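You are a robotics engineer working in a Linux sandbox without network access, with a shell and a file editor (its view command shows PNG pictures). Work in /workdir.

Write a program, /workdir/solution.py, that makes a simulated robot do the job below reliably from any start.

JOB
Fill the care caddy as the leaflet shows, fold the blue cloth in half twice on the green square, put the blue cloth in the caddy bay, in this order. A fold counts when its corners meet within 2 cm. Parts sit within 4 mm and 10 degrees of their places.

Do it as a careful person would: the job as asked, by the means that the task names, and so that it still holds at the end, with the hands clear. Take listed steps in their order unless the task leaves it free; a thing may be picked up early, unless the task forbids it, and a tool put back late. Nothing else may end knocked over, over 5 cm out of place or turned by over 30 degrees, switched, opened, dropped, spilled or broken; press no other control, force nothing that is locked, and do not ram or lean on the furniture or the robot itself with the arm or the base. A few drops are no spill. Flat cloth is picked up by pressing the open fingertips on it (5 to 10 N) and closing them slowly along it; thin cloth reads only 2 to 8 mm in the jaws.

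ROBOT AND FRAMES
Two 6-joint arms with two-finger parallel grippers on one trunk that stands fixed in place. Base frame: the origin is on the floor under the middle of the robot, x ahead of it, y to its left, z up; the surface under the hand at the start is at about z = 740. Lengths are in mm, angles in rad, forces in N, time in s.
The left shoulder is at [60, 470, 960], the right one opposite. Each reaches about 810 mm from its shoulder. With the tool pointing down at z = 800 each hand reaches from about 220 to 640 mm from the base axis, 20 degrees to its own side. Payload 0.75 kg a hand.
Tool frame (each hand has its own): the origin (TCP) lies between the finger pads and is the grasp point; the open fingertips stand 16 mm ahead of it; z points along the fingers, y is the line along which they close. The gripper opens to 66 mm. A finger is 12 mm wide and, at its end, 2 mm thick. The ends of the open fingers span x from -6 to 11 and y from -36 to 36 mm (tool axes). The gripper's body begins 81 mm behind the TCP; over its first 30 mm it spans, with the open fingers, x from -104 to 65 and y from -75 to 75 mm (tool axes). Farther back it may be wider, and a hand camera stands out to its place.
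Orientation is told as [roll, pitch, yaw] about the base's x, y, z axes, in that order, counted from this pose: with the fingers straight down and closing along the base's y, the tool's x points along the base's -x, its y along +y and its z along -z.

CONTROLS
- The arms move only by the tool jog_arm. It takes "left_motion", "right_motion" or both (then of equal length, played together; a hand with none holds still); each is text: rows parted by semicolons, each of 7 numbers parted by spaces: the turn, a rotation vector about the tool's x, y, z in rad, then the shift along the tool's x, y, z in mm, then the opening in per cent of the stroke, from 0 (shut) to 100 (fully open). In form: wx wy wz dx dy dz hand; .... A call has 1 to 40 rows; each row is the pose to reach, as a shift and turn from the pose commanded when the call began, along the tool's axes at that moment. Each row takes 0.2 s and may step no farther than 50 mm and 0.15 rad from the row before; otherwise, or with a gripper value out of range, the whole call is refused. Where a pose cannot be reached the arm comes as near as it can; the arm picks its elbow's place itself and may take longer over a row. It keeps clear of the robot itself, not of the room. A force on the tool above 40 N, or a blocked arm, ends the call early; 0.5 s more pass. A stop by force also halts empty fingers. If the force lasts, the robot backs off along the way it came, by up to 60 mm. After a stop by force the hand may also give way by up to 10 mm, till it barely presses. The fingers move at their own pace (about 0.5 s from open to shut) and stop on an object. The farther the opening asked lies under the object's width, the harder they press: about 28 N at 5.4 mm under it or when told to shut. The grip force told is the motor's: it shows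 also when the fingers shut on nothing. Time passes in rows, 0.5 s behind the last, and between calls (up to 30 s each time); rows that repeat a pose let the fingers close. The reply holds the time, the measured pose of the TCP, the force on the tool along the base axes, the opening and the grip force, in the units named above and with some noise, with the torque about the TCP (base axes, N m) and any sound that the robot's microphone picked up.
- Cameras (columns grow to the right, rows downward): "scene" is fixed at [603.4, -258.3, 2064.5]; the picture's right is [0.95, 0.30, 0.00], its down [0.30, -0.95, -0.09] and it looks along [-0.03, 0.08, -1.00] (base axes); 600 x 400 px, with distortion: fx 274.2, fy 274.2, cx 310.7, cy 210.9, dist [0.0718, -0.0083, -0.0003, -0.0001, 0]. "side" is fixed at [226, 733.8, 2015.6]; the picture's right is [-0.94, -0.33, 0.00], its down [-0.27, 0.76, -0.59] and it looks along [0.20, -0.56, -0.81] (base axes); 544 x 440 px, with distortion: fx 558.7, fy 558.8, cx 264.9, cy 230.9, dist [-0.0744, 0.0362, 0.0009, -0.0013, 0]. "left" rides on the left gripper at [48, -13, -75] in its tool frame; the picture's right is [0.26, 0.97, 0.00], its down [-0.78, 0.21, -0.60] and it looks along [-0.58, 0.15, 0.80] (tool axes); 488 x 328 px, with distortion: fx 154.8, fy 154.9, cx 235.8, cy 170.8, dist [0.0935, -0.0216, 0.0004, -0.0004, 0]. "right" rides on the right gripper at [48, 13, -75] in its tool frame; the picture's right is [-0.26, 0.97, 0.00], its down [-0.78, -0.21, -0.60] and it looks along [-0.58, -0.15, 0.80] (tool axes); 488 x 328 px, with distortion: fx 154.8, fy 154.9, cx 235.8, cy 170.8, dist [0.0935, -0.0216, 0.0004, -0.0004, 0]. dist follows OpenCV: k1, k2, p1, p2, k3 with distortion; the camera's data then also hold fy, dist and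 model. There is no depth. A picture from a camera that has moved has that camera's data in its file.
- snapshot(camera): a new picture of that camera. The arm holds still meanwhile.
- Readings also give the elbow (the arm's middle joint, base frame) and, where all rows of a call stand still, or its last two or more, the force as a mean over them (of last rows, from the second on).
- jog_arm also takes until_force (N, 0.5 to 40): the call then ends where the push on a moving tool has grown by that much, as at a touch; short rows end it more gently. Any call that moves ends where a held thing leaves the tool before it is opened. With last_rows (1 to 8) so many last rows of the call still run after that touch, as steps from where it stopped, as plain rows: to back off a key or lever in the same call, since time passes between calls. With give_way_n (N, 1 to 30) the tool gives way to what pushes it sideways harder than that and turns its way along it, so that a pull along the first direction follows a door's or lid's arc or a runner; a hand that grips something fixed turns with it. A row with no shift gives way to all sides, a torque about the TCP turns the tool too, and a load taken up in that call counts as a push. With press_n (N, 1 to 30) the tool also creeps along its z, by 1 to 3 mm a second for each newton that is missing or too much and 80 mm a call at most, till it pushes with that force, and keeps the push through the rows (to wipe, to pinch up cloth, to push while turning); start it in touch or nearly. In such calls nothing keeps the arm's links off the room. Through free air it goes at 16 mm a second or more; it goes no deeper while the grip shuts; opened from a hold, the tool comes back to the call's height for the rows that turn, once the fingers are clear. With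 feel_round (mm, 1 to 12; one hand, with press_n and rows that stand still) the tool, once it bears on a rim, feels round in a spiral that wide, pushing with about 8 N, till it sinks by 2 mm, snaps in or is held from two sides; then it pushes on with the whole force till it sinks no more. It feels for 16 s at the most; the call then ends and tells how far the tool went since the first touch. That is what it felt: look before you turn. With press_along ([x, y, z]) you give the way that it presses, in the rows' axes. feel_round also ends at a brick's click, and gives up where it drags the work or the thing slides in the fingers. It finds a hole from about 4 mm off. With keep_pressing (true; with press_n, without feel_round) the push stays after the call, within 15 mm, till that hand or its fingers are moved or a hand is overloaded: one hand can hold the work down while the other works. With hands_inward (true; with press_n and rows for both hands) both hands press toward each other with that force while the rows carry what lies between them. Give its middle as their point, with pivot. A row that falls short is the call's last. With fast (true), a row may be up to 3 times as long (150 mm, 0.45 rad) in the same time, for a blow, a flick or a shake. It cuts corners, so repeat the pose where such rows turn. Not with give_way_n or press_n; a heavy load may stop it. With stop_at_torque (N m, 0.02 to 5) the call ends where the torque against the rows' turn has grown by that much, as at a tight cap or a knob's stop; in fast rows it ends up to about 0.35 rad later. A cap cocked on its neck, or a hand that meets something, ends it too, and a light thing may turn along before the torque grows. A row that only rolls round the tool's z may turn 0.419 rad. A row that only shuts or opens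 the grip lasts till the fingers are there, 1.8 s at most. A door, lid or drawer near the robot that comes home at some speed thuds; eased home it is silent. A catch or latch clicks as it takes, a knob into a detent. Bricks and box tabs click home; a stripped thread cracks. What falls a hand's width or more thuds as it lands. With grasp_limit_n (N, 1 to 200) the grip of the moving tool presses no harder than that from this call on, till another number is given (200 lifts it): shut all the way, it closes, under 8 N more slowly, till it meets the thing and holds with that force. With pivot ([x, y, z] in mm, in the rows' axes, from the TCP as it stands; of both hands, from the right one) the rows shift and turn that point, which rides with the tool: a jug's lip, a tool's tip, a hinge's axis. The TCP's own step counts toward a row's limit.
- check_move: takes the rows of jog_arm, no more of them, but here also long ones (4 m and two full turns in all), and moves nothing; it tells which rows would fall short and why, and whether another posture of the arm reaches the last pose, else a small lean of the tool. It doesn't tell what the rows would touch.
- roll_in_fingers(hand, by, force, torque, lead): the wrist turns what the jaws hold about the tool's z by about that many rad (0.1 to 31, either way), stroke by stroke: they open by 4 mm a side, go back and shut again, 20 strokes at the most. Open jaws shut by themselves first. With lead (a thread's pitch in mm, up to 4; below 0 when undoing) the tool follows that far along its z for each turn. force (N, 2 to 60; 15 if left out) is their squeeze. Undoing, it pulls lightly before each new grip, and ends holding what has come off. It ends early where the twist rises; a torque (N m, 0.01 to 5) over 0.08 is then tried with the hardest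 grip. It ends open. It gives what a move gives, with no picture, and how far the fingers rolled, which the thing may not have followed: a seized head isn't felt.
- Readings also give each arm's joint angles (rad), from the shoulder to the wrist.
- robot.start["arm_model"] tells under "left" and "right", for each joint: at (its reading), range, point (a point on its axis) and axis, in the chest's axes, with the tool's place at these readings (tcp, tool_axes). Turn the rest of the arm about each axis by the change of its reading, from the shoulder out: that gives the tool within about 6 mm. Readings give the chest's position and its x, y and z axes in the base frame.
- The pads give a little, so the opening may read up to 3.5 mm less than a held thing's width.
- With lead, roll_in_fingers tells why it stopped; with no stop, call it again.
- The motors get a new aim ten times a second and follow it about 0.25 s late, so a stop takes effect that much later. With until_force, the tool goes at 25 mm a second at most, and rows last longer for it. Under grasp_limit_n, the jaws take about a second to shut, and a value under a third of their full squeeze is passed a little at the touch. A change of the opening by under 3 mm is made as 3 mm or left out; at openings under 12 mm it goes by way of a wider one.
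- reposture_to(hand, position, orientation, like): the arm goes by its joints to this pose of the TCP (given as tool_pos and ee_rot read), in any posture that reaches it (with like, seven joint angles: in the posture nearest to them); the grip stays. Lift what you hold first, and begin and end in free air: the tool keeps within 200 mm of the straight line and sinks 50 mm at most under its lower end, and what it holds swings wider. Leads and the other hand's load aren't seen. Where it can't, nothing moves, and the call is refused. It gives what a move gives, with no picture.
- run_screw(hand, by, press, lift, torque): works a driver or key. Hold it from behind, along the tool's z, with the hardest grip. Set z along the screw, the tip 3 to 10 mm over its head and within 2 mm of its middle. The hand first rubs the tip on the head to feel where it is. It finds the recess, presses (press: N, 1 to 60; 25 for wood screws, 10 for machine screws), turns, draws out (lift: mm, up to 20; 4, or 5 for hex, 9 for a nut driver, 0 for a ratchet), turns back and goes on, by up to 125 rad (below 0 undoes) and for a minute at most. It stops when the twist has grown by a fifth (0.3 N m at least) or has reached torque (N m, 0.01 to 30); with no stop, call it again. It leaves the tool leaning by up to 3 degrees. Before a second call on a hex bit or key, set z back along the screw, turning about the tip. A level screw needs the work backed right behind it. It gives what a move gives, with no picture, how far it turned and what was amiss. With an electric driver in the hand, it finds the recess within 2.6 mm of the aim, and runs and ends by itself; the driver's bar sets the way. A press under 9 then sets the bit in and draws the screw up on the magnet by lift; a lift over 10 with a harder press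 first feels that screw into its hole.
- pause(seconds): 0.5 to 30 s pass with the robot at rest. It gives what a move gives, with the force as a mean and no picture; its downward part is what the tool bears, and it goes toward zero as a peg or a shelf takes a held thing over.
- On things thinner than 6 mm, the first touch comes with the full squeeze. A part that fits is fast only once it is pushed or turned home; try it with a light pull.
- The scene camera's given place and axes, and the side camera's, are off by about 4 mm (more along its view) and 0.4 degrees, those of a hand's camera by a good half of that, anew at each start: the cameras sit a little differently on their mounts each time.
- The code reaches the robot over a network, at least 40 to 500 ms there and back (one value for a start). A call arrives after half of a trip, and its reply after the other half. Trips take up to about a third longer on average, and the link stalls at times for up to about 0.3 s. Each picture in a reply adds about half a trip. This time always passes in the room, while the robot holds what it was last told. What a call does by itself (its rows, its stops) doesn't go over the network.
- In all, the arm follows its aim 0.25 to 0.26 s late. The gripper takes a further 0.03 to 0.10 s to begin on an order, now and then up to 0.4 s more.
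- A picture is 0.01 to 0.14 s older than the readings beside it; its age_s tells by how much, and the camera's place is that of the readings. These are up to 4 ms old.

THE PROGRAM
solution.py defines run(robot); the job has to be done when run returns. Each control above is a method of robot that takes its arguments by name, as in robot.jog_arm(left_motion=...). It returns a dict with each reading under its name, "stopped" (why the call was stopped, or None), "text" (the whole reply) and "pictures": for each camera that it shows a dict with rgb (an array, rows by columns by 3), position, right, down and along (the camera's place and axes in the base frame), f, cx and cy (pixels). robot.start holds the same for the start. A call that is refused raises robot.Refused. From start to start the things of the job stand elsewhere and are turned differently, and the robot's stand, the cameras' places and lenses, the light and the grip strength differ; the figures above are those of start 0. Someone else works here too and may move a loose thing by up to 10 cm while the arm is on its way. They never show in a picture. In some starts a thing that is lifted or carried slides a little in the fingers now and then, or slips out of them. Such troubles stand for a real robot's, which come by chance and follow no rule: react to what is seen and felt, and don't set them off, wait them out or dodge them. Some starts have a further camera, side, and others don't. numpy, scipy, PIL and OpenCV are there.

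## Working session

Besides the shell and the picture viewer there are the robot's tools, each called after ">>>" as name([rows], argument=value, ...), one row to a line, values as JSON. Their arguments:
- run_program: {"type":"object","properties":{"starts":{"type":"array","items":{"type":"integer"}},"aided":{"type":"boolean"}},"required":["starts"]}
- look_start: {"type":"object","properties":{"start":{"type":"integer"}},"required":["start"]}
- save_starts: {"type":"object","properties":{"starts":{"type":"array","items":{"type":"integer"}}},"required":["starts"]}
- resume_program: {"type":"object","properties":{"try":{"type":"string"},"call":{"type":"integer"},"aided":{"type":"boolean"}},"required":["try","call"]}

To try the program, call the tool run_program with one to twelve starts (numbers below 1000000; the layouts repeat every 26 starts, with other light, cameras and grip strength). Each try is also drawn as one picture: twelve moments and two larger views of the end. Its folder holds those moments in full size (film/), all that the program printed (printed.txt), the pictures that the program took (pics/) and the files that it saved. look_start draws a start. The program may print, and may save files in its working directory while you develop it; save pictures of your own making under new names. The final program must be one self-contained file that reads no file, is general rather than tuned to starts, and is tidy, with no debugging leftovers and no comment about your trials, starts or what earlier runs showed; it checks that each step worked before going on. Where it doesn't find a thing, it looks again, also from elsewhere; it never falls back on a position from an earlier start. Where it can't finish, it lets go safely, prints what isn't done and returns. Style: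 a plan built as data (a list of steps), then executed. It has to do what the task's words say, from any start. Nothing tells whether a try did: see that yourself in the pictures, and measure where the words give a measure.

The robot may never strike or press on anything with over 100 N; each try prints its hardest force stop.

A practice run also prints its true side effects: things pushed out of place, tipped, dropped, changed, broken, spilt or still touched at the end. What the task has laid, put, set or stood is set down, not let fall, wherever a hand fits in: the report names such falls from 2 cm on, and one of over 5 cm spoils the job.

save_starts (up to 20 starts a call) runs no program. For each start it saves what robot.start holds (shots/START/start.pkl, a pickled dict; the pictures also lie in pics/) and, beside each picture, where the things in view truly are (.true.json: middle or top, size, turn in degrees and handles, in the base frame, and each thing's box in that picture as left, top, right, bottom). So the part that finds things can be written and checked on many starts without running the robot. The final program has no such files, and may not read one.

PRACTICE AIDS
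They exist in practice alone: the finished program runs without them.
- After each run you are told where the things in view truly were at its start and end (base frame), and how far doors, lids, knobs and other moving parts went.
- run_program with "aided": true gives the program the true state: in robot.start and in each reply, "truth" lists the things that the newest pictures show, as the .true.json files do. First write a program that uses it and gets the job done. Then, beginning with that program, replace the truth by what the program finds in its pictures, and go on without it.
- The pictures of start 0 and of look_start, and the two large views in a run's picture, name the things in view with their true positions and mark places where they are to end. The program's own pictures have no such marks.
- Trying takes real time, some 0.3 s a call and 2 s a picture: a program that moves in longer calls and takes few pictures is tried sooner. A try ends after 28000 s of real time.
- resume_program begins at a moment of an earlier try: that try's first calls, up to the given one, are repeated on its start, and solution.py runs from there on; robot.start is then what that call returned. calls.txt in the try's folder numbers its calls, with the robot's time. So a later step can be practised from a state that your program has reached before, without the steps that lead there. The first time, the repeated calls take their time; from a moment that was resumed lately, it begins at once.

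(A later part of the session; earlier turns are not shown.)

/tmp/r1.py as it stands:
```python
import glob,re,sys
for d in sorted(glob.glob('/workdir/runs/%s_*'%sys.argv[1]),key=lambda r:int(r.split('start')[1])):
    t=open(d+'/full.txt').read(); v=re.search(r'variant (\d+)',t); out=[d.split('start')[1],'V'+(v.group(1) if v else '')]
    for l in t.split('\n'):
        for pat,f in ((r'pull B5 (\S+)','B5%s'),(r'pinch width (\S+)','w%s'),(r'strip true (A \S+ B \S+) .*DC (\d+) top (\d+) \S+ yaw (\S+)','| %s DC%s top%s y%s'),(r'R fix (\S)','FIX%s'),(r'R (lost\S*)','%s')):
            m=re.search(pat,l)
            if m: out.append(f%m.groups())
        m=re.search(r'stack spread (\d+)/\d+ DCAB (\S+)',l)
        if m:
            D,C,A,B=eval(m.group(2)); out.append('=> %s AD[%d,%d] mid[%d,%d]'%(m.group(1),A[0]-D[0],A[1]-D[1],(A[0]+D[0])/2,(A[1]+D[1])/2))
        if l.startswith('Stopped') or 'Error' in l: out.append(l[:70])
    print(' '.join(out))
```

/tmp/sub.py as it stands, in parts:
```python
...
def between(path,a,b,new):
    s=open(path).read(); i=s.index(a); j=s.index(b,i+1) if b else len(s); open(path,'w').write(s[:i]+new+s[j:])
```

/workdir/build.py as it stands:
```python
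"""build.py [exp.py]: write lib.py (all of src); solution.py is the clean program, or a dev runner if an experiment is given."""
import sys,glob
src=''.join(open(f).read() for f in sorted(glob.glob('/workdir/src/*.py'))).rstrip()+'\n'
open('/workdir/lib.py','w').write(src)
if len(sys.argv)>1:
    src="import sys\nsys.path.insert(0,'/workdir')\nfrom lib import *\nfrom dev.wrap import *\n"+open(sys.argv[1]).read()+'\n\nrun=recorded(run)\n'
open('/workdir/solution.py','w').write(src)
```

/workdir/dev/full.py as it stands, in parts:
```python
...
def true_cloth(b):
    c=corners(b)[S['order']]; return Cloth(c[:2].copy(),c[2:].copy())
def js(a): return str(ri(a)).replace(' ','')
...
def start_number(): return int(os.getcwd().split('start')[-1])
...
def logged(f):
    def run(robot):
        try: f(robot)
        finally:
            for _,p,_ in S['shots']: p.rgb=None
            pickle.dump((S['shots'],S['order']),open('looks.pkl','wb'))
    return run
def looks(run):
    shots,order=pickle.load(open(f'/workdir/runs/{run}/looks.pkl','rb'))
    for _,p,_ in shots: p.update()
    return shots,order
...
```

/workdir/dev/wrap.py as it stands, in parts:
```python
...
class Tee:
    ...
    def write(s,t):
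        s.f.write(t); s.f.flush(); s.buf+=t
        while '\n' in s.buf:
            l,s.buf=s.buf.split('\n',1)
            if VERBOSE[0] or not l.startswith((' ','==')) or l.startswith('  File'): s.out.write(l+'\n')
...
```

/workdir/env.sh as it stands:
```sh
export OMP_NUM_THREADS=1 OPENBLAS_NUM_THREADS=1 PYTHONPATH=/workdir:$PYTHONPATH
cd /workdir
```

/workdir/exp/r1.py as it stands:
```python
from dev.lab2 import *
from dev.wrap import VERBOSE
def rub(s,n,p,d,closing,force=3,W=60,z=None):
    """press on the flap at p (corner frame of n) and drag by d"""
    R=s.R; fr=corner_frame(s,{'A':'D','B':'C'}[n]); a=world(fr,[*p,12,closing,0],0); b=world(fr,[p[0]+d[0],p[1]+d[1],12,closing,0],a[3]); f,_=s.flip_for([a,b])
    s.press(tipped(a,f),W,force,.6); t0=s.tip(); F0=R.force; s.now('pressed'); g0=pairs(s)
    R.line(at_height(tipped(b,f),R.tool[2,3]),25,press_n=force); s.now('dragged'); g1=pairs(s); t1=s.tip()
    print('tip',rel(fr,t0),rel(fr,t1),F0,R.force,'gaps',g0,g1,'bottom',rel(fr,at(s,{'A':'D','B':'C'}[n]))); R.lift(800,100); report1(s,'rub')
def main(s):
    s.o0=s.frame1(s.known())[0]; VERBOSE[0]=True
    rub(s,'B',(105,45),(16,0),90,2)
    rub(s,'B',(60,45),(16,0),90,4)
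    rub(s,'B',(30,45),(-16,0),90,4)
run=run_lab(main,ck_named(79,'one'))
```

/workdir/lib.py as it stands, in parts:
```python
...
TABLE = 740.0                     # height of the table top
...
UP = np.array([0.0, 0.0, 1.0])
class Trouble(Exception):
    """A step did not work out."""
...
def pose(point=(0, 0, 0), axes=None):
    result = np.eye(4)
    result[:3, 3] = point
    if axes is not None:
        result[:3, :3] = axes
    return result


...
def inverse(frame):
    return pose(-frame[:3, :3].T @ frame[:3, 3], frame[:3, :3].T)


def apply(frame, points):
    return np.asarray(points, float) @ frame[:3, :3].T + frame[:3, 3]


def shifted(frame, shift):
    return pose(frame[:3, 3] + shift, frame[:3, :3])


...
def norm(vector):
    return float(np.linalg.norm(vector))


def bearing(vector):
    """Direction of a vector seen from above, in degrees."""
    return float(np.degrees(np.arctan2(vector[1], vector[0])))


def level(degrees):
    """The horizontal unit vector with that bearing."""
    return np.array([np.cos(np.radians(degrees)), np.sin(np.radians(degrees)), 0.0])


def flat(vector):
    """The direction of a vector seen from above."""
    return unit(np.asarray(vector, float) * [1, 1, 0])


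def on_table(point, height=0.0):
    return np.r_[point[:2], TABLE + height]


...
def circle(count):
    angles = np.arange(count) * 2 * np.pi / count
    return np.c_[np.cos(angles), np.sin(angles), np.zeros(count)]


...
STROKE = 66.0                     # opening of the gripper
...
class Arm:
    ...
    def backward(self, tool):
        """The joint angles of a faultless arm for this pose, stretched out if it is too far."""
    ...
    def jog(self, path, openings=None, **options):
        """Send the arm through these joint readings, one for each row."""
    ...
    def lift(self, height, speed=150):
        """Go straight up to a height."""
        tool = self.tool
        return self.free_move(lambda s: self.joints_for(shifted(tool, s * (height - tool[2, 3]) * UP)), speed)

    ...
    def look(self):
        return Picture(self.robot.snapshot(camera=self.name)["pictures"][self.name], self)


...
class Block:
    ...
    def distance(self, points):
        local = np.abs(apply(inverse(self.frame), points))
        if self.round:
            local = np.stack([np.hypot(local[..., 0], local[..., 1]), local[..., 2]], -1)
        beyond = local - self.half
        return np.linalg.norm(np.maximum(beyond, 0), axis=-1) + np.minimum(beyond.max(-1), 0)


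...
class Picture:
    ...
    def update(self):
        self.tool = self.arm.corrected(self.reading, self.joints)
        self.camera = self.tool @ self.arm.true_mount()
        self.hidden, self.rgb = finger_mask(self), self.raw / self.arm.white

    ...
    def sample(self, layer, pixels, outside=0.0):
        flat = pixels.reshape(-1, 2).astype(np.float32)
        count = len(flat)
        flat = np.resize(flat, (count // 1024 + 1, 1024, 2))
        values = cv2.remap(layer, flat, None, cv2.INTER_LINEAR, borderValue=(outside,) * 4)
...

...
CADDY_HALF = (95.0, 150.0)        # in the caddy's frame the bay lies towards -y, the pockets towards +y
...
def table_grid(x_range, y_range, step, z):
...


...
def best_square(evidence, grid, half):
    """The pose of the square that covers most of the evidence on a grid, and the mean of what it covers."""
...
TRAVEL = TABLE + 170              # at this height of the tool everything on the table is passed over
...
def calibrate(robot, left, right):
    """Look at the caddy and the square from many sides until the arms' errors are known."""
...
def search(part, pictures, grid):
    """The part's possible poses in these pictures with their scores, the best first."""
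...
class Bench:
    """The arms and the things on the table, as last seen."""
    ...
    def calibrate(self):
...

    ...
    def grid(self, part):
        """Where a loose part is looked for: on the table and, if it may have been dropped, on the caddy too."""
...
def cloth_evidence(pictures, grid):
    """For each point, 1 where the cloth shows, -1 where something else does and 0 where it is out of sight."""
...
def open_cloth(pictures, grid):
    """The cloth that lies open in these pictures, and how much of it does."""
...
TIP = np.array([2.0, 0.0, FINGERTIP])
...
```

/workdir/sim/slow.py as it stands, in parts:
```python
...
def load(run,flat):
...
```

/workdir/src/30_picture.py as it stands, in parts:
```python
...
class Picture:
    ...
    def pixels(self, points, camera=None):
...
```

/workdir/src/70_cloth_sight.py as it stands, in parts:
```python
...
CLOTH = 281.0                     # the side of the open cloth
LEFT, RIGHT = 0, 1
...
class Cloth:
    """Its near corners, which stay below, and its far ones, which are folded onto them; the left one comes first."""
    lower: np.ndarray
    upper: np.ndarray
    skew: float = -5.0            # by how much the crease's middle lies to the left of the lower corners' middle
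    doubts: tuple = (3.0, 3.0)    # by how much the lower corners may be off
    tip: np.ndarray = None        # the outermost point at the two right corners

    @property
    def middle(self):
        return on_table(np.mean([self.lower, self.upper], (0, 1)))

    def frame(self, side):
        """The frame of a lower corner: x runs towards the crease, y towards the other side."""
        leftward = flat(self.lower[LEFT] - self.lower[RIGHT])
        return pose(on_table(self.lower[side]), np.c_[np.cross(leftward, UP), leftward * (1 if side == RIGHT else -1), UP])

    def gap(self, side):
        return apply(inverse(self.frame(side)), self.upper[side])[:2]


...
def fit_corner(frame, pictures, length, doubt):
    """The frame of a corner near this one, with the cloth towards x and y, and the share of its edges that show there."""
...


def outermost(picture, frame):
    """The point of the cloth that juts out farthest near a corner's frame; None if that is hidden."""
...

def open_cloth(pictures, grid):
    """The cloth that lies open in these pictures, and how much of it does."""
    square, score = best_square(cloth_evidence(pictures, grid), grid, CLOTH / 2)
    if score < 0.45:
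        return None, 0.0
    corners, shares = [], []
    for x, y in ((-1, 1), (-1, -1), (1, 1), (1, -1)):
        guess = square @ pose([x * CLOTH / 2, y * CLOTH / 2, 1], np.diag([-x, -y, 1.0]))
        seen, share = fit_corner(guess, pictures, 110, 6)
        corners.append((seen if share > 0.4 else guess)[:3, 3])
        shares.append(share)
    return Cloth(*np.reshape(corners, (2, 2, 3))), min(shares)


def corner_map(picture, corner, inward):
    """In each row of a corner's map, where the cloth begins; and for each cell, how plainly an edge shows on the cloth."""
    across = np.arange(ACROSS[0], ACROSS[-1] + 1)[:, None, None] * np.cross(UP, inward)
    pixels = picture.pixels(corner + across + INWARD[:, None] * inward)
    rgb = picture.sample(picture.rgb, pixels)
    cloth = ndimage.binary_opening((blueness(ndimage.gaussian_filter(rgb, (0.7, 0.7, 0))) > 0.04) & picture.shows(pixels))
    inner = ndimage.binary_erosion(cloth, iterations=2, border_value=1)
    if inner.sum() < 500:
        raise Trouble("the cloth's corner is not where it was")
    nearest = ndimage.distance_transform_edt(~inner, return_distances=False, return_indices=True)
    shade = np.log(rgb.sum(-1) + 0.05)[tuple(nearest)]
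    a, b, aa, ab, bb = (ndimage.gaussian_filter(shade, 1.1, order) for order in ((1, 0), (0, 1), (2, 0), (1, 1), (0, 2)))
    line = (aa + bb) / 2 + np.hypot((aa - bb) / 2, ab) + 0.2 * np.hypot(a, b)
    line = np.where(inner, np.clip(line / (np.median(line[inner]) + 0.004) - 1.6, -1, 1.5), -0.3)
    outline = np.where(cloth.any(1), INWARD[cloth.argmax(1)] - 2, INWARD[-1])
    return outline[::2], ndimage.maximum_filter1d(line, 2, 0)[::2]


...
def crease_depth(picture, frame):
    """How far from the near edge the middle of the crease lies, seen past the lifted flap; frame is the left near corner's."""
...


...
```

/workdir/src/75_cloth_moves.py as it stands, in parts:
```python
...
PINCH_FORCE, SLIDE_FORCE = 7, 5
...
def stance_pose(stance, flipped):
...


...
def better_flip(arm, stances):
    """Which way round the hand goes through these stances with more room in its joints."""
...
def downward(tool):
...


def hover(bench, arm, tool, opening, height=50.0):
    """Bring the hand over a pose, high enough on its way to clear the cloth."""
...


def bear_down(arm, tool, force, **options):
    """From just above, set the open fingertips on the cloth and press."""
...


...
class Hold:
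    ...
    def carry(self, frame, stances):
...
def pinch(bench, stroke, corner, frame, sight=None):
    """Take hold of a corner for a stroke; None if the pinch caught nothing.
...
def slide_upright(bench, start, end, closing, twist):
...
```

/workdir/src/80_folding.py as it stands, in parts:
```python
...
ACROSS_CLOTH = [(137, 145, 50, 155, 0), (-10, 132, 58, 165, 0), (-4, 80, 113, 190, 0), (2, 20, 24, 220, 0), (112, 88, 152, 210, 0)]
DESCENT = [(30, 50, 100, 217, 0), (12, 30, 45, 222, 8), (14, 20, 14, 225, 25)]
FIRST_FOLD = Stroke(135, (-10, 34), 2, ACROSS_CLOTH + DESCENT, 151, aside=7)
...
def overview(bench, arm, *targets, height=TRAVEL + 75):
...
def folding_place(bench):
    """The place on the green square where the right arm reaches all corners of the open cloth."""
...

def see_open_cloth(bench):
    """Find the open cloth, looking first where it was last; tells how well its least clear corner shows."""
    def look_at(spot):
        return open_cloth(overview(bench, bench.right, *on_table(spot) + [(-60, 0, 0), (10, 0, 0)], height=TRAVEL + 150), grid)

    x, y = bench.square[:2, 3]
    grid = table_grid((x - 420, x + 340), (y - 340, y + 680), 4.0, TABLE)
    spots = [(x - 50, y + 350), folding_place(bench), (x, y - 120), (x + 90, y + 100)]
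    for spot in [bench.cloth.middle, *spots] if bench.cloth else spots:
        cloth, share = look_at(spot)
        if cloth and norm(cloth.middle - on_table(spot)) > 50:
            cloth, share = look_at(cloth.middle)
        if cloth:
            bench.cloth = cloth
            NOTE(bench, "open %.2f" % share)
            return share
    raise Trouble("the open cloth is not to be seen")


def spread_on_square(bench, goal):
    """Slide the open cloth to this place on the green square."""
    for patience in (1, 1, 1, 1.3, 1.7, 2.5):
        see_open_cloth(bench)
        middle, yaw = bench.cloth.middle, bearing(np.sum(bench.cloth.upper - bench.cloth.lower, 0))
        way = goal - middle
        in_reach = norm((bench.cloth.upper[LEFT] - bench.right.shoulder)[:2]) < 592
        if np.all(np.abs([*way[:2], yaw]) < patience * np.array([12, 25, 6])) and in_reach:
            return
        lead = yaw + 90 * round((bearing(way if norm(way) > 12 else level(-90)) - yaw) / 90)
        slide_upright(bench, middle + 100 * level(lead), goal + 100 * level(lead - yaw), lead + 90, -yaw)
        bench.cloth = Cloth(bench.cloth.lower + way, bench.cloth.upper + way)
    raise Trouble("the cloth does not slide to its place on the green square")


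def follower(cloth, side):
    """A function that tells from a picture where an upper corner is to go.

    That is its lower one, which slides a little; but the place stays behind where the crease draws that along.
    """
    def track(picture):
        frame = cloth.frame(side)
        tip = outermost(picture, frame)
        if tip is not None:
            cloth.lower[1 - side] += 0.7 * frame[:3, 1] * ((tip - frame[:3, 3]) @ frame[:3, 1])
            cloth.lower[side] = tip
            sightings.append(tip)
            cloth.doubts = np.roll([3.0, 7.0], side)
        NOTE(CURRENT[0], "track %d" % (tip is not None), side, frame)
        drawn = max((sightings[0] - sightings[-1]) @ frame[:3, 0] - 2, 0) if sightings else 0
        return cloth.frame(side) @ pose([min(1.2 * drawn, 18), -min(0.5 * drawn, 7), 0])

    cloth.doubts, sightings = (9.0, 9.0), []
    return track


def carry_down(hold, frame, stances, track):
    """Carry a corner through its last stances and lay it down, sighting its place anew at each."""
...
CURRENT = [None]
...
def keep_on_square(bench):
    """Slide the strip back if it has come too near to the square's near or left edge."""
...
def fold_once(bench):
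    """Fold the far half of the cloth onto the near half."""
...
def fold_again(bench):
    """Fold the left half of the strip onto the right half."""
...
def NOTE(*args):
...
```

```bash
cd /workdir; . env.sh; python /tmp/r1.py 126; grep -h "R strip" runs/126_*/full.txt | grep -o "\[[0-9,]*\] yaw"
```

```text
1357 V1 w1.9 B5[-5,-20]pre140 B5[-1,-16]d129 B5[-5,71]more146 B5[-6,70]then150 | A [-28,51] B [-6,71] DC281 top43 y-2 w2.2 lost | A [-31,42] B [-7,71] DC272 top42 y-4 w3.0 lost | A [-17,73] B [-4,72] DC255 top37 y-6 w3.3 => 137 AD[-38,-58] mid[11,-84]
1359 V1 w2.0 B5[20,-26]pre140 B5[17,-12]d146 | A [-2,14] B [17,-12] DC281 top19 y-0 w2.0 => 53 AD[-16,4] mid[39,12]
1360 V1 w1.8 B5[17,-18]pre140 B5[14,-2]d147 | A [17,5] B [11,-1] DC281 top17 y7 | A [18,5] B [11,-1] DC281 top17 y7 w2.4 => 15 AD[6,-11] mid[-5,-7]
1376 V1 w2.0 B5[11,-21]pre140 B5[6,1]d145 | A [2,11] B [6,-1] DC282 top18 y1 w2.3 => 10 AD[-7,0] mid[3,4]
1383 V2 w1.8 B5[-1,-21]pre140 B5[0,-17]d132 B5[-3,33]more150 B5[-3,34]then148 | A [-27,42] B [-4,34] DC282 top43 y-2 w1.7 lost | A [-21,24] B [-6,34] DC270 top40 y-3 w1.8 lost | A [0,19] B [-5,34] DC270 top35 y-2 w2.4 => 33 AD[-8,12] mid[0,2]
1385 V2 w1.9 B5[6,-19]pre140 B5[4,-1]d139 | A [-1,10] B [4,-4] DC282 top18 y1 w2.6 lost | A [1,4] B [3,-3] DC269 top18 y-1 w2.6 => 14 AD[-6,0] mid[7,-6]
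1386 V2 w2.0 B5[-4,-16]pre140 B5[-2,-10]d131 B5[-7,51]more149 B5[-8,51]then147 | A [4,13] B [-9,51] DC282 top44 y0 w2.2 => 52 AD[-22,7] mid[-3,4]
1402 V2 w1.9 B5[-2,-17]pre140 B5[0,1]d139 | A [1,5] B [0,-3] DC281 top19 y3 w2.2 => 22 AD[-12,4] mid[12,10]
1409 V0 w1.8 B5[0,-24]pre140 B5[2,-16]d130 B5[-2,38]more146 B5[-2,38]then146 | A [6,20] B [-4,38] DC281 top48 y-2 w2.0 => 42 AD[-9,-1] mid[31,4]
1411 V0 w2.0 B5[-3,-20]pre140 B5[-1,-20]d132 B5[0,30]more150 B5[2,37]then150 | A [-20,36] B [2,37] DC280 top44 y-1 w3.6 lost | A [-22,25] B [0,36] DC270 top40 y-4 w2.4 => 39 AD[-32,23] mid[-8,-6]
1412 V0 w2.2 B5[21,-21]pre144 B5[16,-3]d147 | A [20,5] B [15,-1] DC279 top19 y8 | A [20,5] B [15,0] DC281 top19 y8 w2.5 => 17 AD[14,-3] mid[3,0]
1428 V0 w1.9 B5[9,-16]pre140 B5[6,2]d143 | A [18,1] B [4,2] DC282 top17 y8 w2.3 => 18 AD[16,-7] mid[0,7]
[123,126,123,124,129,119,96] yaw
[118,120,120,122,124,119,92] yaw
[104,111,120,125,124,114,0] yaw
[140,139,144,144,143,144,144] yaw
[140,142,143,145,145,141,141] yaw
[139,140,141,143,142,140,137] yaw
[141,141,142,142,142,144,140] yaw
[122,126,125,124,128,123,100] yaw
[118,121,121,122,124,123,101] yaw
[127,129,135,136,138,126,101] yaw
[135,133,135,136,136,142,139] yaw
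[136,136,136,136,136,138,137] yaw
[125,128,126,126,129,135,133] yaw
[135,134,135,134,133,138,139] yaw
[105,130,125,126,128,111,86] yaw
[125,128,127,126,129,137,140] yaw
[117,119,120,123,123,131,134] yaw
[139,141,141,145,147,144,146] yaw
[139,138,139,143,144,140,141] yaw
[143,146,146,145,144,144,141] yaw
```

```bash
cd /workdir; . env.sh; for s in 1359 1402 1385 1360; do grep -E "R strip|r place|R stack|pinch width|R lost|   \[" runs/126_start$s/full.txt | tail -7 | cut -c1-170; echo; done; grep -h "r place" runs/125_*/full.txt | cut -c11-60 | paste - - 
```

```text
   pinch width 2.0
  R strip true A [-2,14] B [17,-12] seen [1,13] [20,-11] err [[3,-1],[2,0],[0,-1],[-1,-1]] DC 281 top 19 [140,139,144,144,143,144,144] yaw -0
   pinch width 2.0
  r place 1 err [-19,13] in hand AD [[7,-8,18],[-3,6,7]]
  r place 0 err [1,29] in hand AD [[5,-11,17],[-5,4,7]]
  R stack spread 53/58 DCAB [[47,10,24],[-6,9,1],[31,14,28],[6,-9,1]] top 49 open 0.29 from bay [-184,-652]

   pinch width 1.9
  R strip true A [1,5] B [0,-3] seen [0,7] [-1,-1] err [[1,-3],[-1,-2],[1,-1],[-1,-4]] DC 281 top 19 [135,134,135,134,133,138,139] yaw 3
   pinch width 2.2
  r place 1 err [-4,-2] in hand AD [[6,-2,3],[3,3,2]]
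  r place 0 err [-3,0] in hand AD [[6,-2,3],[2,2,2]]
  R stack spread 22/22 DCAB [[18,8,7],[0,2,1],[6,12,14],[0,-2,3]] top 36 open 0.29 from bay [-115,-580]

   pinch width 2.6
  R lost
  R strip true A [1,4] B [3,-3] seen [4,1] [4,0] err [[4,3],[2,1],[1,0],[1,-2]] DC 269 top 18 [136,136,136,136,136,138,137] yaw -1
   pinch width 2.6
  r place 1 err [-3,2] in hand AD [[-1,1,6],[-3,4,2]]
  r place 1 err [-3,2] in hand AD [[-1,-1,6],[-3,3,2]]
  R stack spread 14/18 DCAB [[10,-6,9],[-2,2,1],[4,-6,16],[2,-2,2]] top 36 open 0.27 from bay [-147,-614]

   pinch width 1.8
  R strip true A [17,5] B [11,-1] seen [18,7] [12,1] err [[0,-3],[0,2],[0,0],[-1,-1]] DC 281 top 17 [140,142,143,145,145,141,141] yaw 7
  R strip true A [18,5] B [11,-1] seen [16,7] [12,1] err [[-1,-2],[1,1],[1,1],[0,-2]] DC 281 top 17 [139,140,141,143,142,140,137] yaw 7
   pinch width 2.4
  r place 1 err [-3,-4] in hand AD [[-1,-1,24],[3,-6,14]]
  r place 1 err [-4,-4] in hand AD [[-6,-6,21],[2,-7,12]]
  R stack spread 15/15 DCAB [[-8,-2,8],[-6,1,1],[-2,-13,3],[6,-1,3]] top 30 open 0.27 from bay [-114,-654]

1 err [-2,-1] in hand AD [[11,-14,6],[-5,6,0]]	0 err [-1,-1] in hand AD [[13,-14,7],[-7,5,1]]
1 err [-6,-2] in hand AD [[5,-3,1],[2,-1,10]]	0 err [-5,-2] in hand AD [[6,-2,2],[1,-3,9]]
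1 err [-2,-4] in hand AD [[1,-2,3],[-1,1,9]]	0 err [-2,-3] in hand AD [[1,-4,3],[-2,-3,8]]
1 err [-2,-2] in hand AD [[1,3,4],[5,-4,1]]	1 err [-2,-2] in hand AD [[1,3,4],[7,-2,1]]
1 err [-1,-3] in hand AD [[-7,6,-1],[0,-4,3]]	1 err [0,-3] in hand AD [[-8,5,-1],[0,-4,3]]
1 err [1,-2] in hand AD [[16,-13,23],[-1,0,16]]	1 err [1,-2] in hand AD [[13,-12,22],[-4,-3,16]]
1 err [0,-1] in hand AD [[-2,0,0],[-4,2,11]]	0 err [0,-1] in hand AD [[-2,1,0],[-6,-1,10]]
1 err [-1,-6] in hand AD [[5,-7,8],[1,-3,15]]	1 err [-1,-6] in hand AD [[5,-8,8],[-2,-5,14]]
1 err [-5,-2] in hand AD [[2,-3,4],[0,1,10]]	0 err [-5,-1] in hand AD [[2,-3,4],[-2,-1,10]]
1 err [-3,-4] in hand AD [[-2,4,3],[3,-4,3]]	1 err [-3,-4] in hand AD [[-3,4,2],[3,-3,3]]
1 err [-4,-6] in hand AD [[0,2,6],[2,-2,6]]	0 err [-4,-6] in hand AD [[-2,-1,6],[0,-4,6]]
1 err [-7,-4] in hand AD [[9,-8,10],[0,5,-1]]	1 err [-7,-3] in hand AD [[8,-8,9],[-2,5,-1]]
```

```bash
cd /workdir; . env.sh; cat > /tmp/h2.py <<'E'
from dev.full import *
import sys
ims=[]
for run in sys.argv[1:]:
    shots,order=looks(run)
    for n,p,t in shots[-4:]:
        im=bgr(p).copy(); c=np.array(t['own_corners'])[order]
        for q,col in zip(p.pixels(c),((0,0,255),(0,255,255),(255,0,255),(0,255,0))):
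            if np.all(np.abs(q)<2000): cv2.circle(im,tuple(int(v) for v in q),3,col,1)
        ims.append(im); print(run,n,js(c[:,:2]),js(apply(p.tool,TIP)))
grid(ims,4,'/tmp/h2.png')
E
python /tmp/h2.py 126_start1359 126_start1402; grep -n "def looks" -A3 dev/full.py; grep -n "def update" -A12 src/30_picture.py
```

```text
126_start1359 101 [[415,-411],[348,-618],[402,-420],[364,-631]] [407,-417,838]
126_start1359 103 [[415,-593],[306,-617],[401,-584],[317,-636]] [406,-592,800]
126_start1359 105 [[355,-625],[290,-638],[340,-615],[302,-656]] [347,-621,762]
126_start1359 111 [[343,-637],[290,-638],[327,-633],[302,-656]] [367,-559,971]
126_start1402 90 [[387,-385],[337,-595],[382,-388],[336,-598]] [389,-390,838]
126_start1402 92 [[389,-560],[337,-594],[384,-557],[336,-598]] [387,-564,801]
126_start1402 94 [[361,-575],[335,-594],[357,-571],[334,-599]] [360,-577,763]
126_start1402 99 [[353,-588],[335,-594],[341,-584],[334,-599]] [380,-514,970]
49:def looks(run):
50-    shots,order=pickle.load(open(f'/workdir/runs/{run}/looks.pkl','rb'))
51-    for _,p,_ in shots: p.update()
52-    return shots,order
36:    def update(self):
37-        self.tool = self.arm.corrected(self.reading, self.joints)
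38-        self.camera = self.tool @ self.arm.true_mount()
39-        self.hidden, self.rgb = finger_mask(self), self.raw / self.arm.white
40-
41-    @property
42-    def eye(self):
43-        return self.camera[:3, 3]
44-
45-    def pixels(self, points, camera=None):
46-        local = apply(inverse(self.camera if camera is None else camera), points)
47-        depth = np.maximum(local[..., 2], 0.05 * np.hypot(local[..., 0], local[..., 1]) + 1e-6)
48-        x, y = local[..., 0] / depth, local[..., 1] / depth
```

```bash
cd /workdir; . env.sh; cat > /tmp/h3.py <<'E'
from dev.full import *
import sys
ims=[]
for run in sys.argv[1:]:
    shots,order=looks(run); k=0
    for n,p,t in shots:
        if t is None: continue
        c=np.array(t['own_corners'])[order]
        if c[2,2]>TABLE+140 and k<(2 if '126' in run[:3] else 1):
            k+=1; im=bgr(p).copy()
            for q,col in zip(p.pixels(c),((0,0,255),(0,255,255),(255,0,255),(0,255,0))):
                if np.all(np.abs(q)<2000): cv2.circle(im,tuple(int(v) for v in q),4,col,1)
            ims.append(im)
grid(ims,3,'/tmp/h2.png')
E
python /tmp/h3.py 125_start1326 125_start1328 125_start1332 125_start1334 125_start1329 126_start1409 126_start1383
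```

```text
(no output)
```

View /tmp/h2.png

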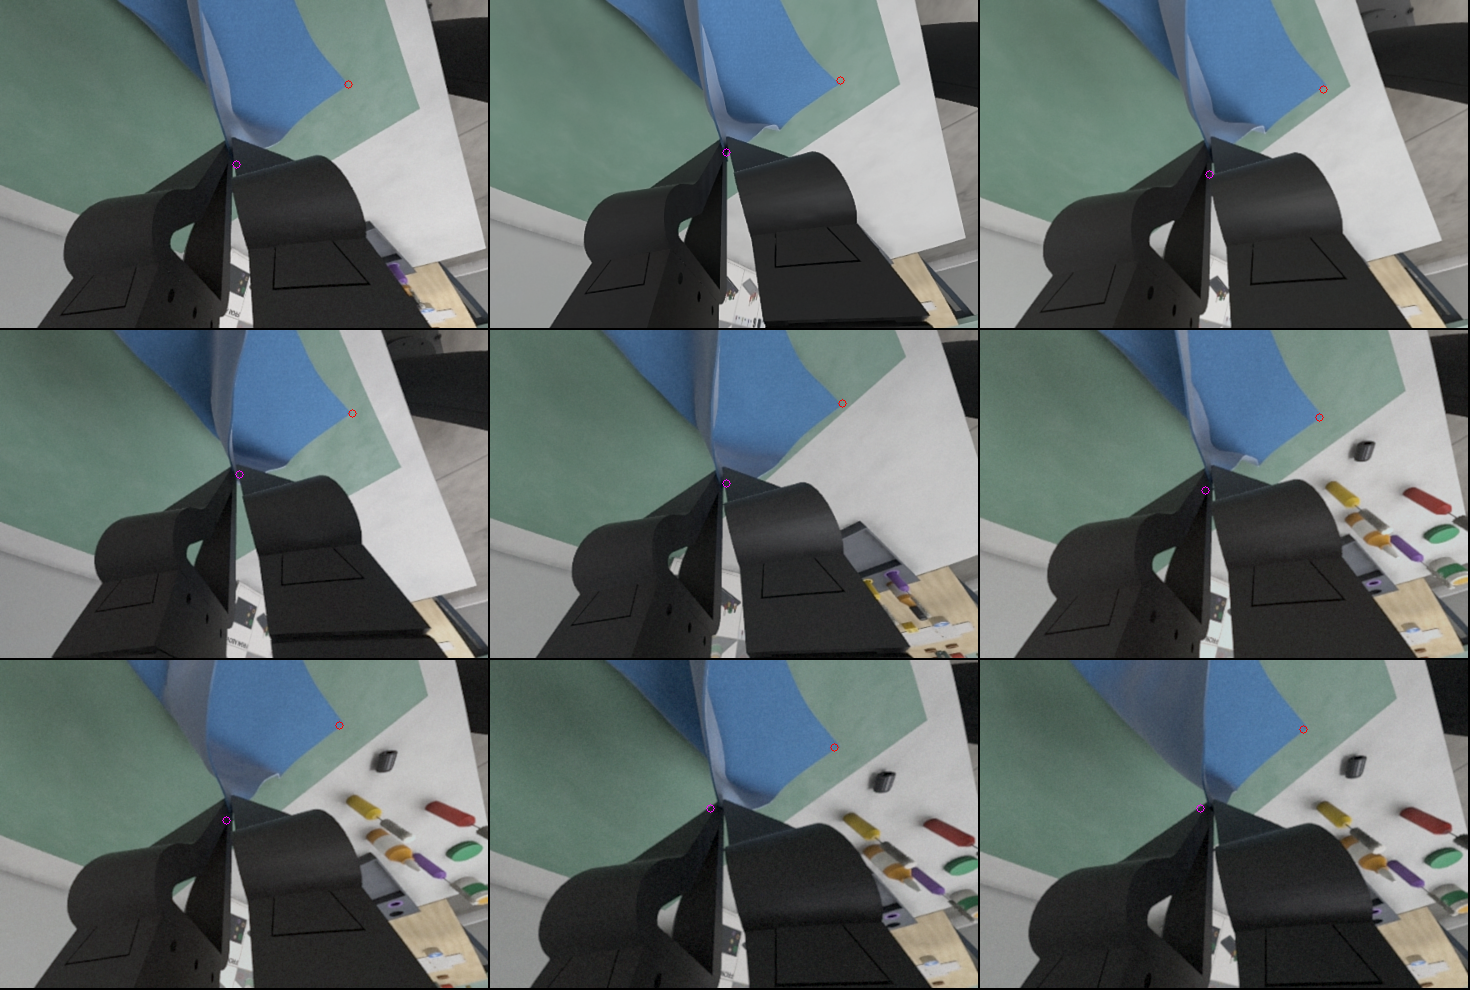

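```bash
cd /workdir; . env.sh; cat > /tmp/h4.py <<'E'
from dev.full import *
shots,order=looks('116_start953')
t=open('/workdir/runs/116_start953/full.txt').read()
import re
n0=int(re.search(r'checkpoint (\d+) put the purple',t).group(1)); ims=[]
S2=[s for s in shots if s[0]>n0]
for n,p,t in S2[:4]: ims.append(bgr(p)); print(n,js(p.eye),t and js(t['own_corners']))
g=table_grid((560,760),(-400,-100),0.6,TABLE+1)
for n,p,t in S2[2:4]:
    im=(np.clip(p.sample(p.rgb,p.pixels(g)),0,1)[::-1,::-1,::-1]*255).astype(np.uint8); ims.append(cv2.resize(im,(488,328)))
grid(ims,3,'/tmp/h2.png')
E
python /tmp/h4.py; grep -n "def best_square" -A22 src/*.py | cut -d- -f3-
```

```text
365 [360,-258,1127] [[335,-129,741],[422,-394,741],[692,-310,741],[603,-50,741]]
367 [429,-253,1123] [[335,-129,741],[422,-394,741],[692,-310,741],[603,-50,741]]
377 [289,-470,1129] [[246,-383,741],[368,-635,741],[607,-489,741],[500,-271,743]]
379 [355,-469,1124] [[246,-383,741],[368,-635,741],[607,-489,741],[500,-271,743]]
src/40_calibration.py:67:def best_square(evidence, grid, half):
    """The pose of the square that covers most of the evidence on a grid, and the mean of what it covers."""
    step = grid[1, 0, 0] - grid[0, 0, 0]
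    count = int(1.45 * half / step)
    offsets = np.stack(np.mgrid[-count:count + 1, -count:count + 1], -1) * step
    best = None, 0.0
    for yaw in np.radians(np.arange(-44, 45, 2)):
        kernel = np.float32(np.abs(offsets @ turn([0, 0, yaw])[:2, :2]).max(2) < half)
        score = cv2.filter2D(np.float32(evidence), -1, kernel / kernel.sum(), borderType=cv2.BORDER_CONSTANT)
        if score.max() > best[1]:
            best = flat_pose(*grid.reshape(-1, 3)[score.argmax(), :2], yaw), score.max()
    return best


def find_square(pictures):
    """The green square's pose: where a square of its size covers most green and least else."""
    grid, green = table_grid((0, 1200), (-1300, 200), 5.0, TABLE), 0
    for picture in pictures:
        pixels = picture.pixels(grid)
        rgb = picture.sample(picture.rgb, pixels)
        seen = picture.shows(pixels) & (rgb.max(2) > 0.3) & (signal_of(rgb, "blue") < 0.15)
        green += np.where(signal_of(rgb, "green") > 0.18 * rgb.max(2), 1, -1) * seen
    square, score = best_square(green, grid, SQUARE_HALF)
```

View /tmp/h2.png

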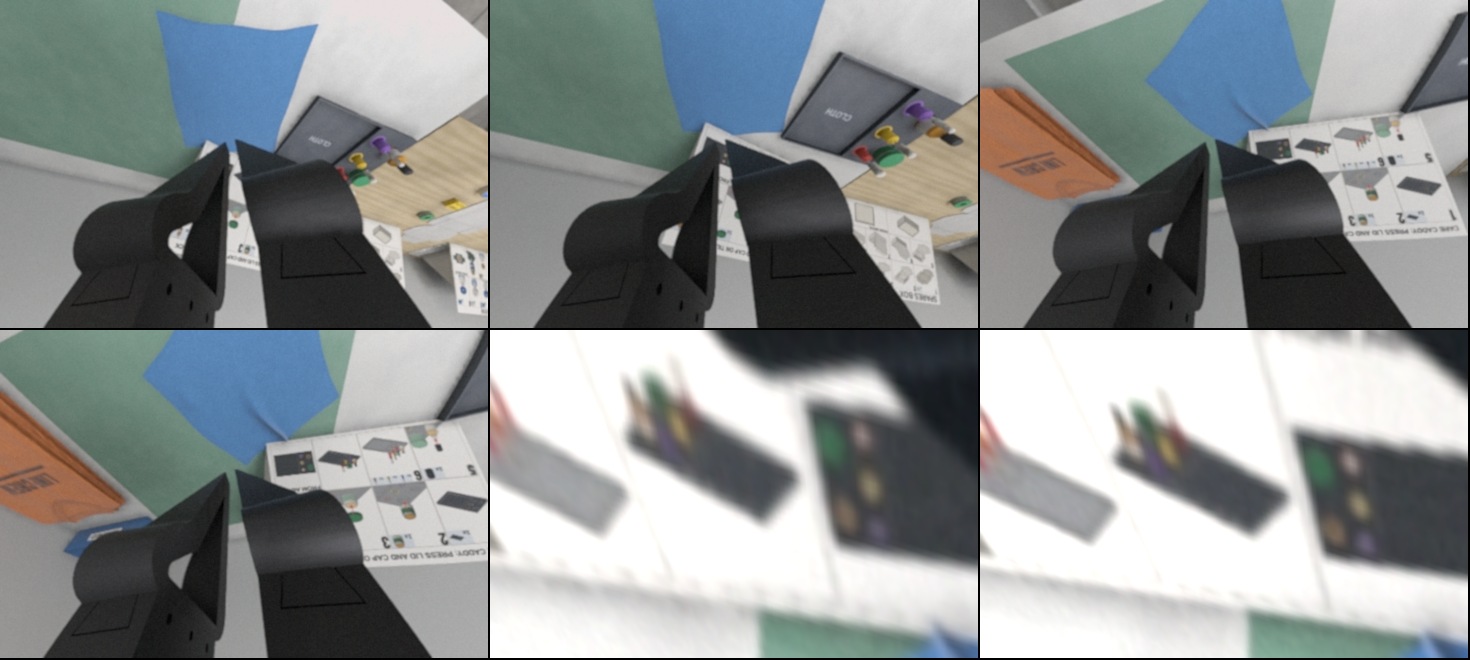

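```bash
cd /workdir; . env.sh; cat > /tmp/h5.py <<'E'
from dev.full import *
import sys,re
def notch(cloth,pictures):
    a,b=cloth.upper; along=flat(a-b); inward=np.cross(UP,along)
    depth,place=np.meshgrid(np.arange(0,40.0),np.arange(15,CLOTH-15))
    grid=on_table(b,1)+depth[...,None]*inward+place[...,None]*along
    seen=cloth_evidence(pictures,grid)
    reach=np.cumprod(seen<=0,1); outline=np.where((seen*reach<0).any(1)&(seen[np.arange(len(seen)),np.minimum(reach.sum(1),39)-1]<0),reach.sum(1),0)
    k=np.argmax(ndimage.uniform_filter1d(outline*1.0,9))
    return outline[k],np.median(outline),np.sum(np.maximum(outline-np.median(outline)-3,0)),grid[k,min(outline[k],39)],np.mean(seen[:,5]==0)
for d in sorted(glob.glob('/workdir/runs/%s'%sys.argv[1])):
    try: shots,order=pickle.load(open(d+'/looks.pkl','rb'))
    except Exception as e: continue
    hi=[(n,p,t) for n,p,t in shots if p.camera[2,3]>1105 and p.arm.name=='right' and p.width<10]
    if len(hi)<2: continue
    for k in (0,2):
        pair=hi[k:k+2]
        if len(pair)<2 or np.abs(np.subtract(pair[1][2]['own_corners'],hi[0][2]['own_corners'])).max()>5: continue
        for _,p,_ in pair: p.update()
        m=pair[0][2]['middle'] if 'middle' in pair[0][2] else np.mean(pair[0][2]['own_corners'],0)
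        cloth,share=open_cloth([p for _,p,_ in pair],table_grid((m[0]-300,m[0]+300),(m[1]-300,m[1]+300),4.0,TABLE))
        if cloth: r=notch(cloth,[p for _,p,_ in pair]); print(d.split('/')[-1][:3],int(d.split('start')[1])%26,k,r[0],r[1],r[2],js(r[3][:2]),'%.2f'%r[4],end=' | ')
print()
E
for r in 116 125 104 119 120; do python /tmp/h5.py "${r}_*"; done
```

```text
116 7 0 4 0.0 7.0 [756,-291] 0.88 | 116 11 0 1 0.0 0.0 [687,-255] 0.92 | 116 11 2 0 0.0 0.0 [687,-256] 0.00 | 116 13 0 4 0.0 24.0 [642,-322] 0.40 | 116 10 0 2 0.0 0.0 [654,-391] 0.00 | 116 15 0 0 0.0 0.0 [631,-361] 0.29 | 116 16 0 3 0.0 0.0 [639,-329] 0.34 | 116 17 0 23 0.0 495.0 [653,-240] 0.00 | 116 20 0 5 0.0 44.0 [604,-132] 0.10 | 116 20 2 4 0.0 30.0 [592,-310] 0.45 | 116 21 0 4 0.0 18.0 [673,-346] 0.47 | 116 22 0 3 0.0 0.0 [705,-354] 0.71 | 116 25 0 3 0.0 0.0 [648,-200] 0.12 | 116 25 2 3 0.0 0.0 [591,-354] 0.30 | 
125 0 0 1 0.0 0.0 [643,-241] 0.00 | 125 1 0 2 0.0 0.0 [617,-233] 0.00 | 125 2 0 0 0.0 0.0 [686,-310] 0.15 | 125 3 0 0 0.0 0.0 [726,-332] 1.00 | 125 3 2 20 3.0 599.0 [642,-97] 0.43 | 125 5 0 0 0.0 0.0 [720,-300] 0.24 | 125 5 2 0 0.0 0.0 [719,-300] 0.24 | 125 6 0 0 0.0 0.0 [674,-429] 0.28 | 125 8 0 2 0.0 0.0 [755,-259] 0.36 | 125 9 0 0 0.0 0.0 [687,-242] 0.08 | 125 9 2 1 0.0 0.0 [670,-198] 0.00 | 125 12 0 2 0.0 0.0 [681,-357] 0.76 | 125 12 2 3 0.0 0.0 [683,-340] 0.45 | 125 14 0 3 0.0 7.0 [660,-254] 0.57 | 125 18 0 3 0.0 0.0 [622,-315] 0.25 | 125 19 0 4 0.0 17.0 [729,-261] 0.18 | 
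104 0 0 1 0.0 0.0 [644,-237] 0.00 | 104 2 0 0 0.0 0.0 [686,-314] 0.19 | 104 3 0 0 0.0 0.0 [726,-334] 1.00 | 104 3 2 20 0.0 874.0 [652,-126] 0.72 | 104 6 0 3 0.0 0.0 [670,-432] 0.37 | 104 7 0 2 0.0 0.0 [756,-316] 0.88 | 104 7 2 1 0.0 0.0 [756,-281] 0.04 | 104 9 0 1 0.0 0.0 [674,-208] 0.00 | 104 9 2 1 0.0 0.0 [670,-197] 0.00 | 104 11 0 1 0.0 0.0 [687,-244] 0.93 | 104 11 2 1 0.0 0.0 [686,-246] 0.00 | 104 12 0 2 0.0 0.0 [682,-342] 0.78 | 104 12 2 3 0.0 0.0 [682,-339] 0.45 | 104 13 0 4 0.0 22.0 [641,-326] 0.37 | 104 14 0 6 0.0 52.0 [638,-102] 0.24 | 104 19 0 4 0.0 23.0 [670,-411] 0.35 | 
119 0 0 1 0.0 0.0 [648,-259] 0.00 | 119 0 2 1 0.0 0.0 [648,-259] 0.00 | 119 1 0 2 0.0 0.0 [612,-227] 0.00 | 119 1 2 4 0.0 35.0 [610,-220] 0.63 | 119 2 0 0 0.0 0.0 [686,-310] 0.18 | 119 2 2 1 0.0 0.0 [689,-306] 0.00 | 119 6 0 2 0.0 0.0 [661,-458] 0.30 | 119 6 2 3 0.0 4.0 [665,-441] 0.35 | 119 10 0 4 0.0 12.0 [649,-364] 0.29 | 119 10 2 3 0.0 0.0 [652,-385] 0.84 | 119 14 0 2 0.0 0.0 [660,-264] 0.00 | 119 14 2 6 0.0 148.0 [634,-71] 0.14 | 119 15 0 0 0.0 0.0 [632,-360] 0.28 | 119 15 2 0 0.0 0.0 [631,-362] 0.37 | 119 18 0 2 0.0 0.0 [618,-341] 0.11 | 119 18 2 3 0.0 0.0 [622,-313] 0.37 | 119 19 0 3 0.0 1.0 [668,-410] 0.22 | 119 19 2 3 0.0 0.0 [661,-429] 0.30 | 119 21 0 5 0.0 44.0 [673,-325] 0.53 | 119 21 2 4 0.0 33.0 [671,-345] 0.56 | 119 22 0 3 0.0 0.0 [706,-353] 0.63 | 119 22 2 3 0.0 0.0 [707,-345] 0.37 | 119 23 0 2 0.0 0.0 [618,-325] 0.00 | 119 23 2 4 0.0 23.0 [619,-310] 0.32 | 
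```

```bash
cd /workdir; . env.sh; python - <<'E'
from dev.sub import *
F='src/70_cloth_sight.py'
sub(F,'''    tip: np.ndarray = None        # the outermost point at the two right corners
''','''    tip: np.ndarray = None        # the outermost point at the two right corners
    notch: np.ndarray = None      # the innermost point of what stands on its far edge
''')
between(F,'def open_cloth(','def corner_map','''def notch_in(pictures, left, right):
    """The innermost point of something that covers the cloth's far edge, if there is any."""
    along = flat(left - right)
    depths, places = np.meshgrid(np.arange(60.0), np.arange(15, CLOTH - 15))
    grid = on_table(right, 1) + depths[..., None] * np.cross(UP, along) + places[..., None] * along
    seen, rows = cloth_evidence(pictures, grid), np.arange(len(grid))
    first = np.argmax(seen > 0, 1)
    covered = ndimage.median_filter(first * (seen[rows, first - 1] < 0), 7)
    row = covered.argmax()
    return grid[row, covered[row]] if covered[row] > 11 else None


def open_cloth(pictures, grid):
    """The cloth that lies open in these pictures, if they show it."""
    square, score = best_square(cloth_evidence(pictures, grid), grid, CLOTH / 2)
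    if score < 0.45:
        return None
    corners = []
    for x, y in ((-1, 1), (-1, -1), (1, 1), (1, -1)):
        guess = square @ pose([x * CLOTH / 2, y * CLOTH / 2, 1], np.diag([-x, -y, 1.0]))
        seen, share = fit_corner(guess, pictures, 110, 6)
        corners.append((seen if share > 0.4 else guess)[:3, 3])
    return Cloth(*np.reshape(corners, (2, 2, 3)), notch=notch_in(pictures, *corners[2:]))


''')
F='src/80_folding.py'
between(F,'def see_open_cloth','def follower','''def see_open_cloth(bench):
    """Find the open cloth, looking first where it was last."""
    def look_at(spot):
        return open_cloth(overview(bench, bench.right, *on_table(spot) + [(-60, 0, 0), (10, 0, 0)], height=TRAVEL + 150), grid)

    x, y = bench.square[:2, 3]
    grid = table_grid((x - 420, x + 340), (y - 340, y + 680), 4.0, TABLE)
    spots = [(x - 50, y + 350), folding_place(bench), (x, y - 120), (x + 90, y + 100)]
    for spot in [bench.cloth.middle, *spots] if bench.cloth else spots:
        cloth = look_at(spot)
        if cloth and norm(cloth.middle - on_table(spot)) > 50:
            cloth = look_at(cloth.middle)
        if cloth:
            bench.cloth = cloth
            NOTE(bench, "open")
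            return cloth
    raise Trouble("the open cloth is not to be seen")


def free_from_leaflet(bench):
    """If the leaflet's foot stands on the open cloth, ease it back, so that it is not dragged along."""
    for _ in range(2):
        foot = see_open_cloth(bench).notch
        if foot is None or bench.leaflet.distance(foot) > 10 or apply(inverse(bench.caddy), foot)[1] > -CADDY_HALF[1] - 40:
            return
        print("  R notch", foot)
        pin_and_push(bench, foot + bench.caddy[:3, :3] @ [-14, 15, 0], bearing(bench.caddy[:3, 0]))


def spread_on_square(bench, goal):
    """Slide the open cloth to this place on the green square."""
    free_from_leaflet(bench)
    for patience in (1, 1, 1, 1.3, 1.7, 2.5):
        middle, yaw = bench.cloth.middle, bearing(np.sum(bench.cloth.upper - bench.cloth.lower, 0))
        way = goal - middle
        in_reach = norm((bench.cloth.upper[LEFT] - bench.right.shoulder)[:2]) < 592
        if np.all(np.abs([*way[:2], yaw]) < patience * np.array([12, 25, 6])) and in_reach:
            return
        lead = yaw + 90 * round((bearing(way if norm(way) > 12 else level(-90)) - yaw) / 90)
        slide_upright(bench, middle + 100 * level(lead), goal + 100 * level(lead - yaw), lead + 90, -yaw)
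        bench.cloth = Cloth(bench.cloth.lower + way, bench.cloth.upper + way)
        see_open_cloth(bench)
    raise Trouble("the cloth does not slide to its place on the green square")


''')
F='src/75_cloth_moves.py'
s=open(F).read()
s=s.rstrip('\n')+'''


def pin_and_push(bench, point, heading):
    """Pin the cloth at a point with one fingertip while the other one, as they open, pushes what stands beyond it."""
    arm, stance = bench.right, np.r_[on_table(point, 10), heading, -22]
    tool = stance_pose(stance, better_flip(arm, [stance, stance + np.r_[30 * level(heading), 0, 0]]))
    outward = tool[:3, 1] * np.sign(tool[2, 1])
    hover(bench, arm, tool, 4)
    bear_down(arm, tool, PINCH_FORCE, press_along=downward(tool))
    openings = np.linspace(4, STROKE, 13)[1:]
    arm.jog([arm.backward(shifted(arm.command, outward * (opening - 4) / 2)) for opening in openings], openings,
            press_n=PINCH_FORCE, press_along=downward(tool))
    arm.lift(arm.tool[2, 3] + 50, 100)


'''
open(F,'w').write(s)
E
cat > exp/c10.py <<'E'
from dev.full import *
def lay(b):
    def far_corner(picture):
        guess = pose(cloth.upper[LEFT], frame[:3, :3] * [-1, 1, 1])
        seen, share = fit_corner(guess, [picture], 70, 4)
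        return seen[:3, 3] if share > 0.4 else outermost(picture, guess)
    def note(tag,picture):
        T=true_cloth(b); d=crease_depth(picture, cloth.frame(LEFT)); print('  R pull B5',js([*T.gap(1),T.upper[1,2]-TABLE])+'%s%.0f'%(tag,d)); return d
    cloth, frame = b.cloth, b.cloth.frame(LEFT); CURRENT[0]=b
    hold = pinch(b, FIRST_FOLD, cloth.upper[LEFT], frame, far_corner)
    if not hold: return False
    track = follower(cloth, LEFT)
    across=list(ACROSS_CLOTH); across[2]=(-4,80,128,190,0)
    hold.carry(frame, across); picture = hold.arm.look(); first=frame; frame = track(picture); depth=first_depth=note('d',picture); k=0
    while depth<137 and k<3 and true_cloth(b).gap(1)[1]<-6:
        k+=1; hold.carry(first,[(112+k,88-2*k,152+2.5*k,210,0)]); picture = hold.arm.look(); depth=note('m',picture)
    carry_down(hold, frame, np.array(DESCENT) + [np.clip(CLOTH / 2 - depth, 0, 10), 0, 0, 0, 0], track)
    return True
def main(robot):
    CHECKPOINT=lib.CHECKPOINT; b=Bench(robot); b.calibrate(); CHECKPOINT(b,'calibrated')
    if start_number()%26==17: return spread_on_square(b,folding_place(b))
    lib.lay_flap=lay
    lib.even_up=lambda b: lib.keep_on_square(b) or True
    fold_once(b); CHECKPOINT(b,'tidy')
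    fold_again(b); CHECKPOINT(b,'two')
run=logged(main)
E
python build.py exp/c10.py; cat > /tmp/h6.py <<'E'
from dev.full import *
import sys,re
for d in sorted(glob.glob('/workdir/runs/%s'%sys.argv[1])):
    try: shots,order=pickle.load(open(d+'/looks.pkl','rb'))
    except Exception as e: continue
    hi=[(n,p,t) for n,p,t in shots if p.camera[2,3]>1105 and p.arm.name=='right' and p.width<10]
    for k in range(0,len(hi)-1,2):
        pair=hi[k:k+2]
        for _,p,_ in pair: p.update()
        m=np.mean(pair[0][2]['own_corners'],0)
        cloth=open_cloth([p for _,p,_ in pair],table_grid((m[0]-250,m[0]+250),(m[1]-250,m[1]+250),4.0,TABLE))
        if cloth and cloth.notch is not None: print(d.split('/')[-1],int(d.split('start')[1])%26,k,js(cloth.notch))
E
for r in 116 125; do python /tmp/h6.py "${r}_*"; done; python -c "print([26*k+l for k in (55,56,57) for l in (5,7,24,17)])"
```

```text
116_start953 17 0 [653,-244,741]
125_start1329 3 2 [644,-103,741]
125_start1329 3 4 [644,-103,741]
125_start1329 3 6 [644,-104,741]
[1435, 1437, 1454, 1447, 1461, 1463, 1480, 1473, 1487, 1489, 1506, 1499]
```

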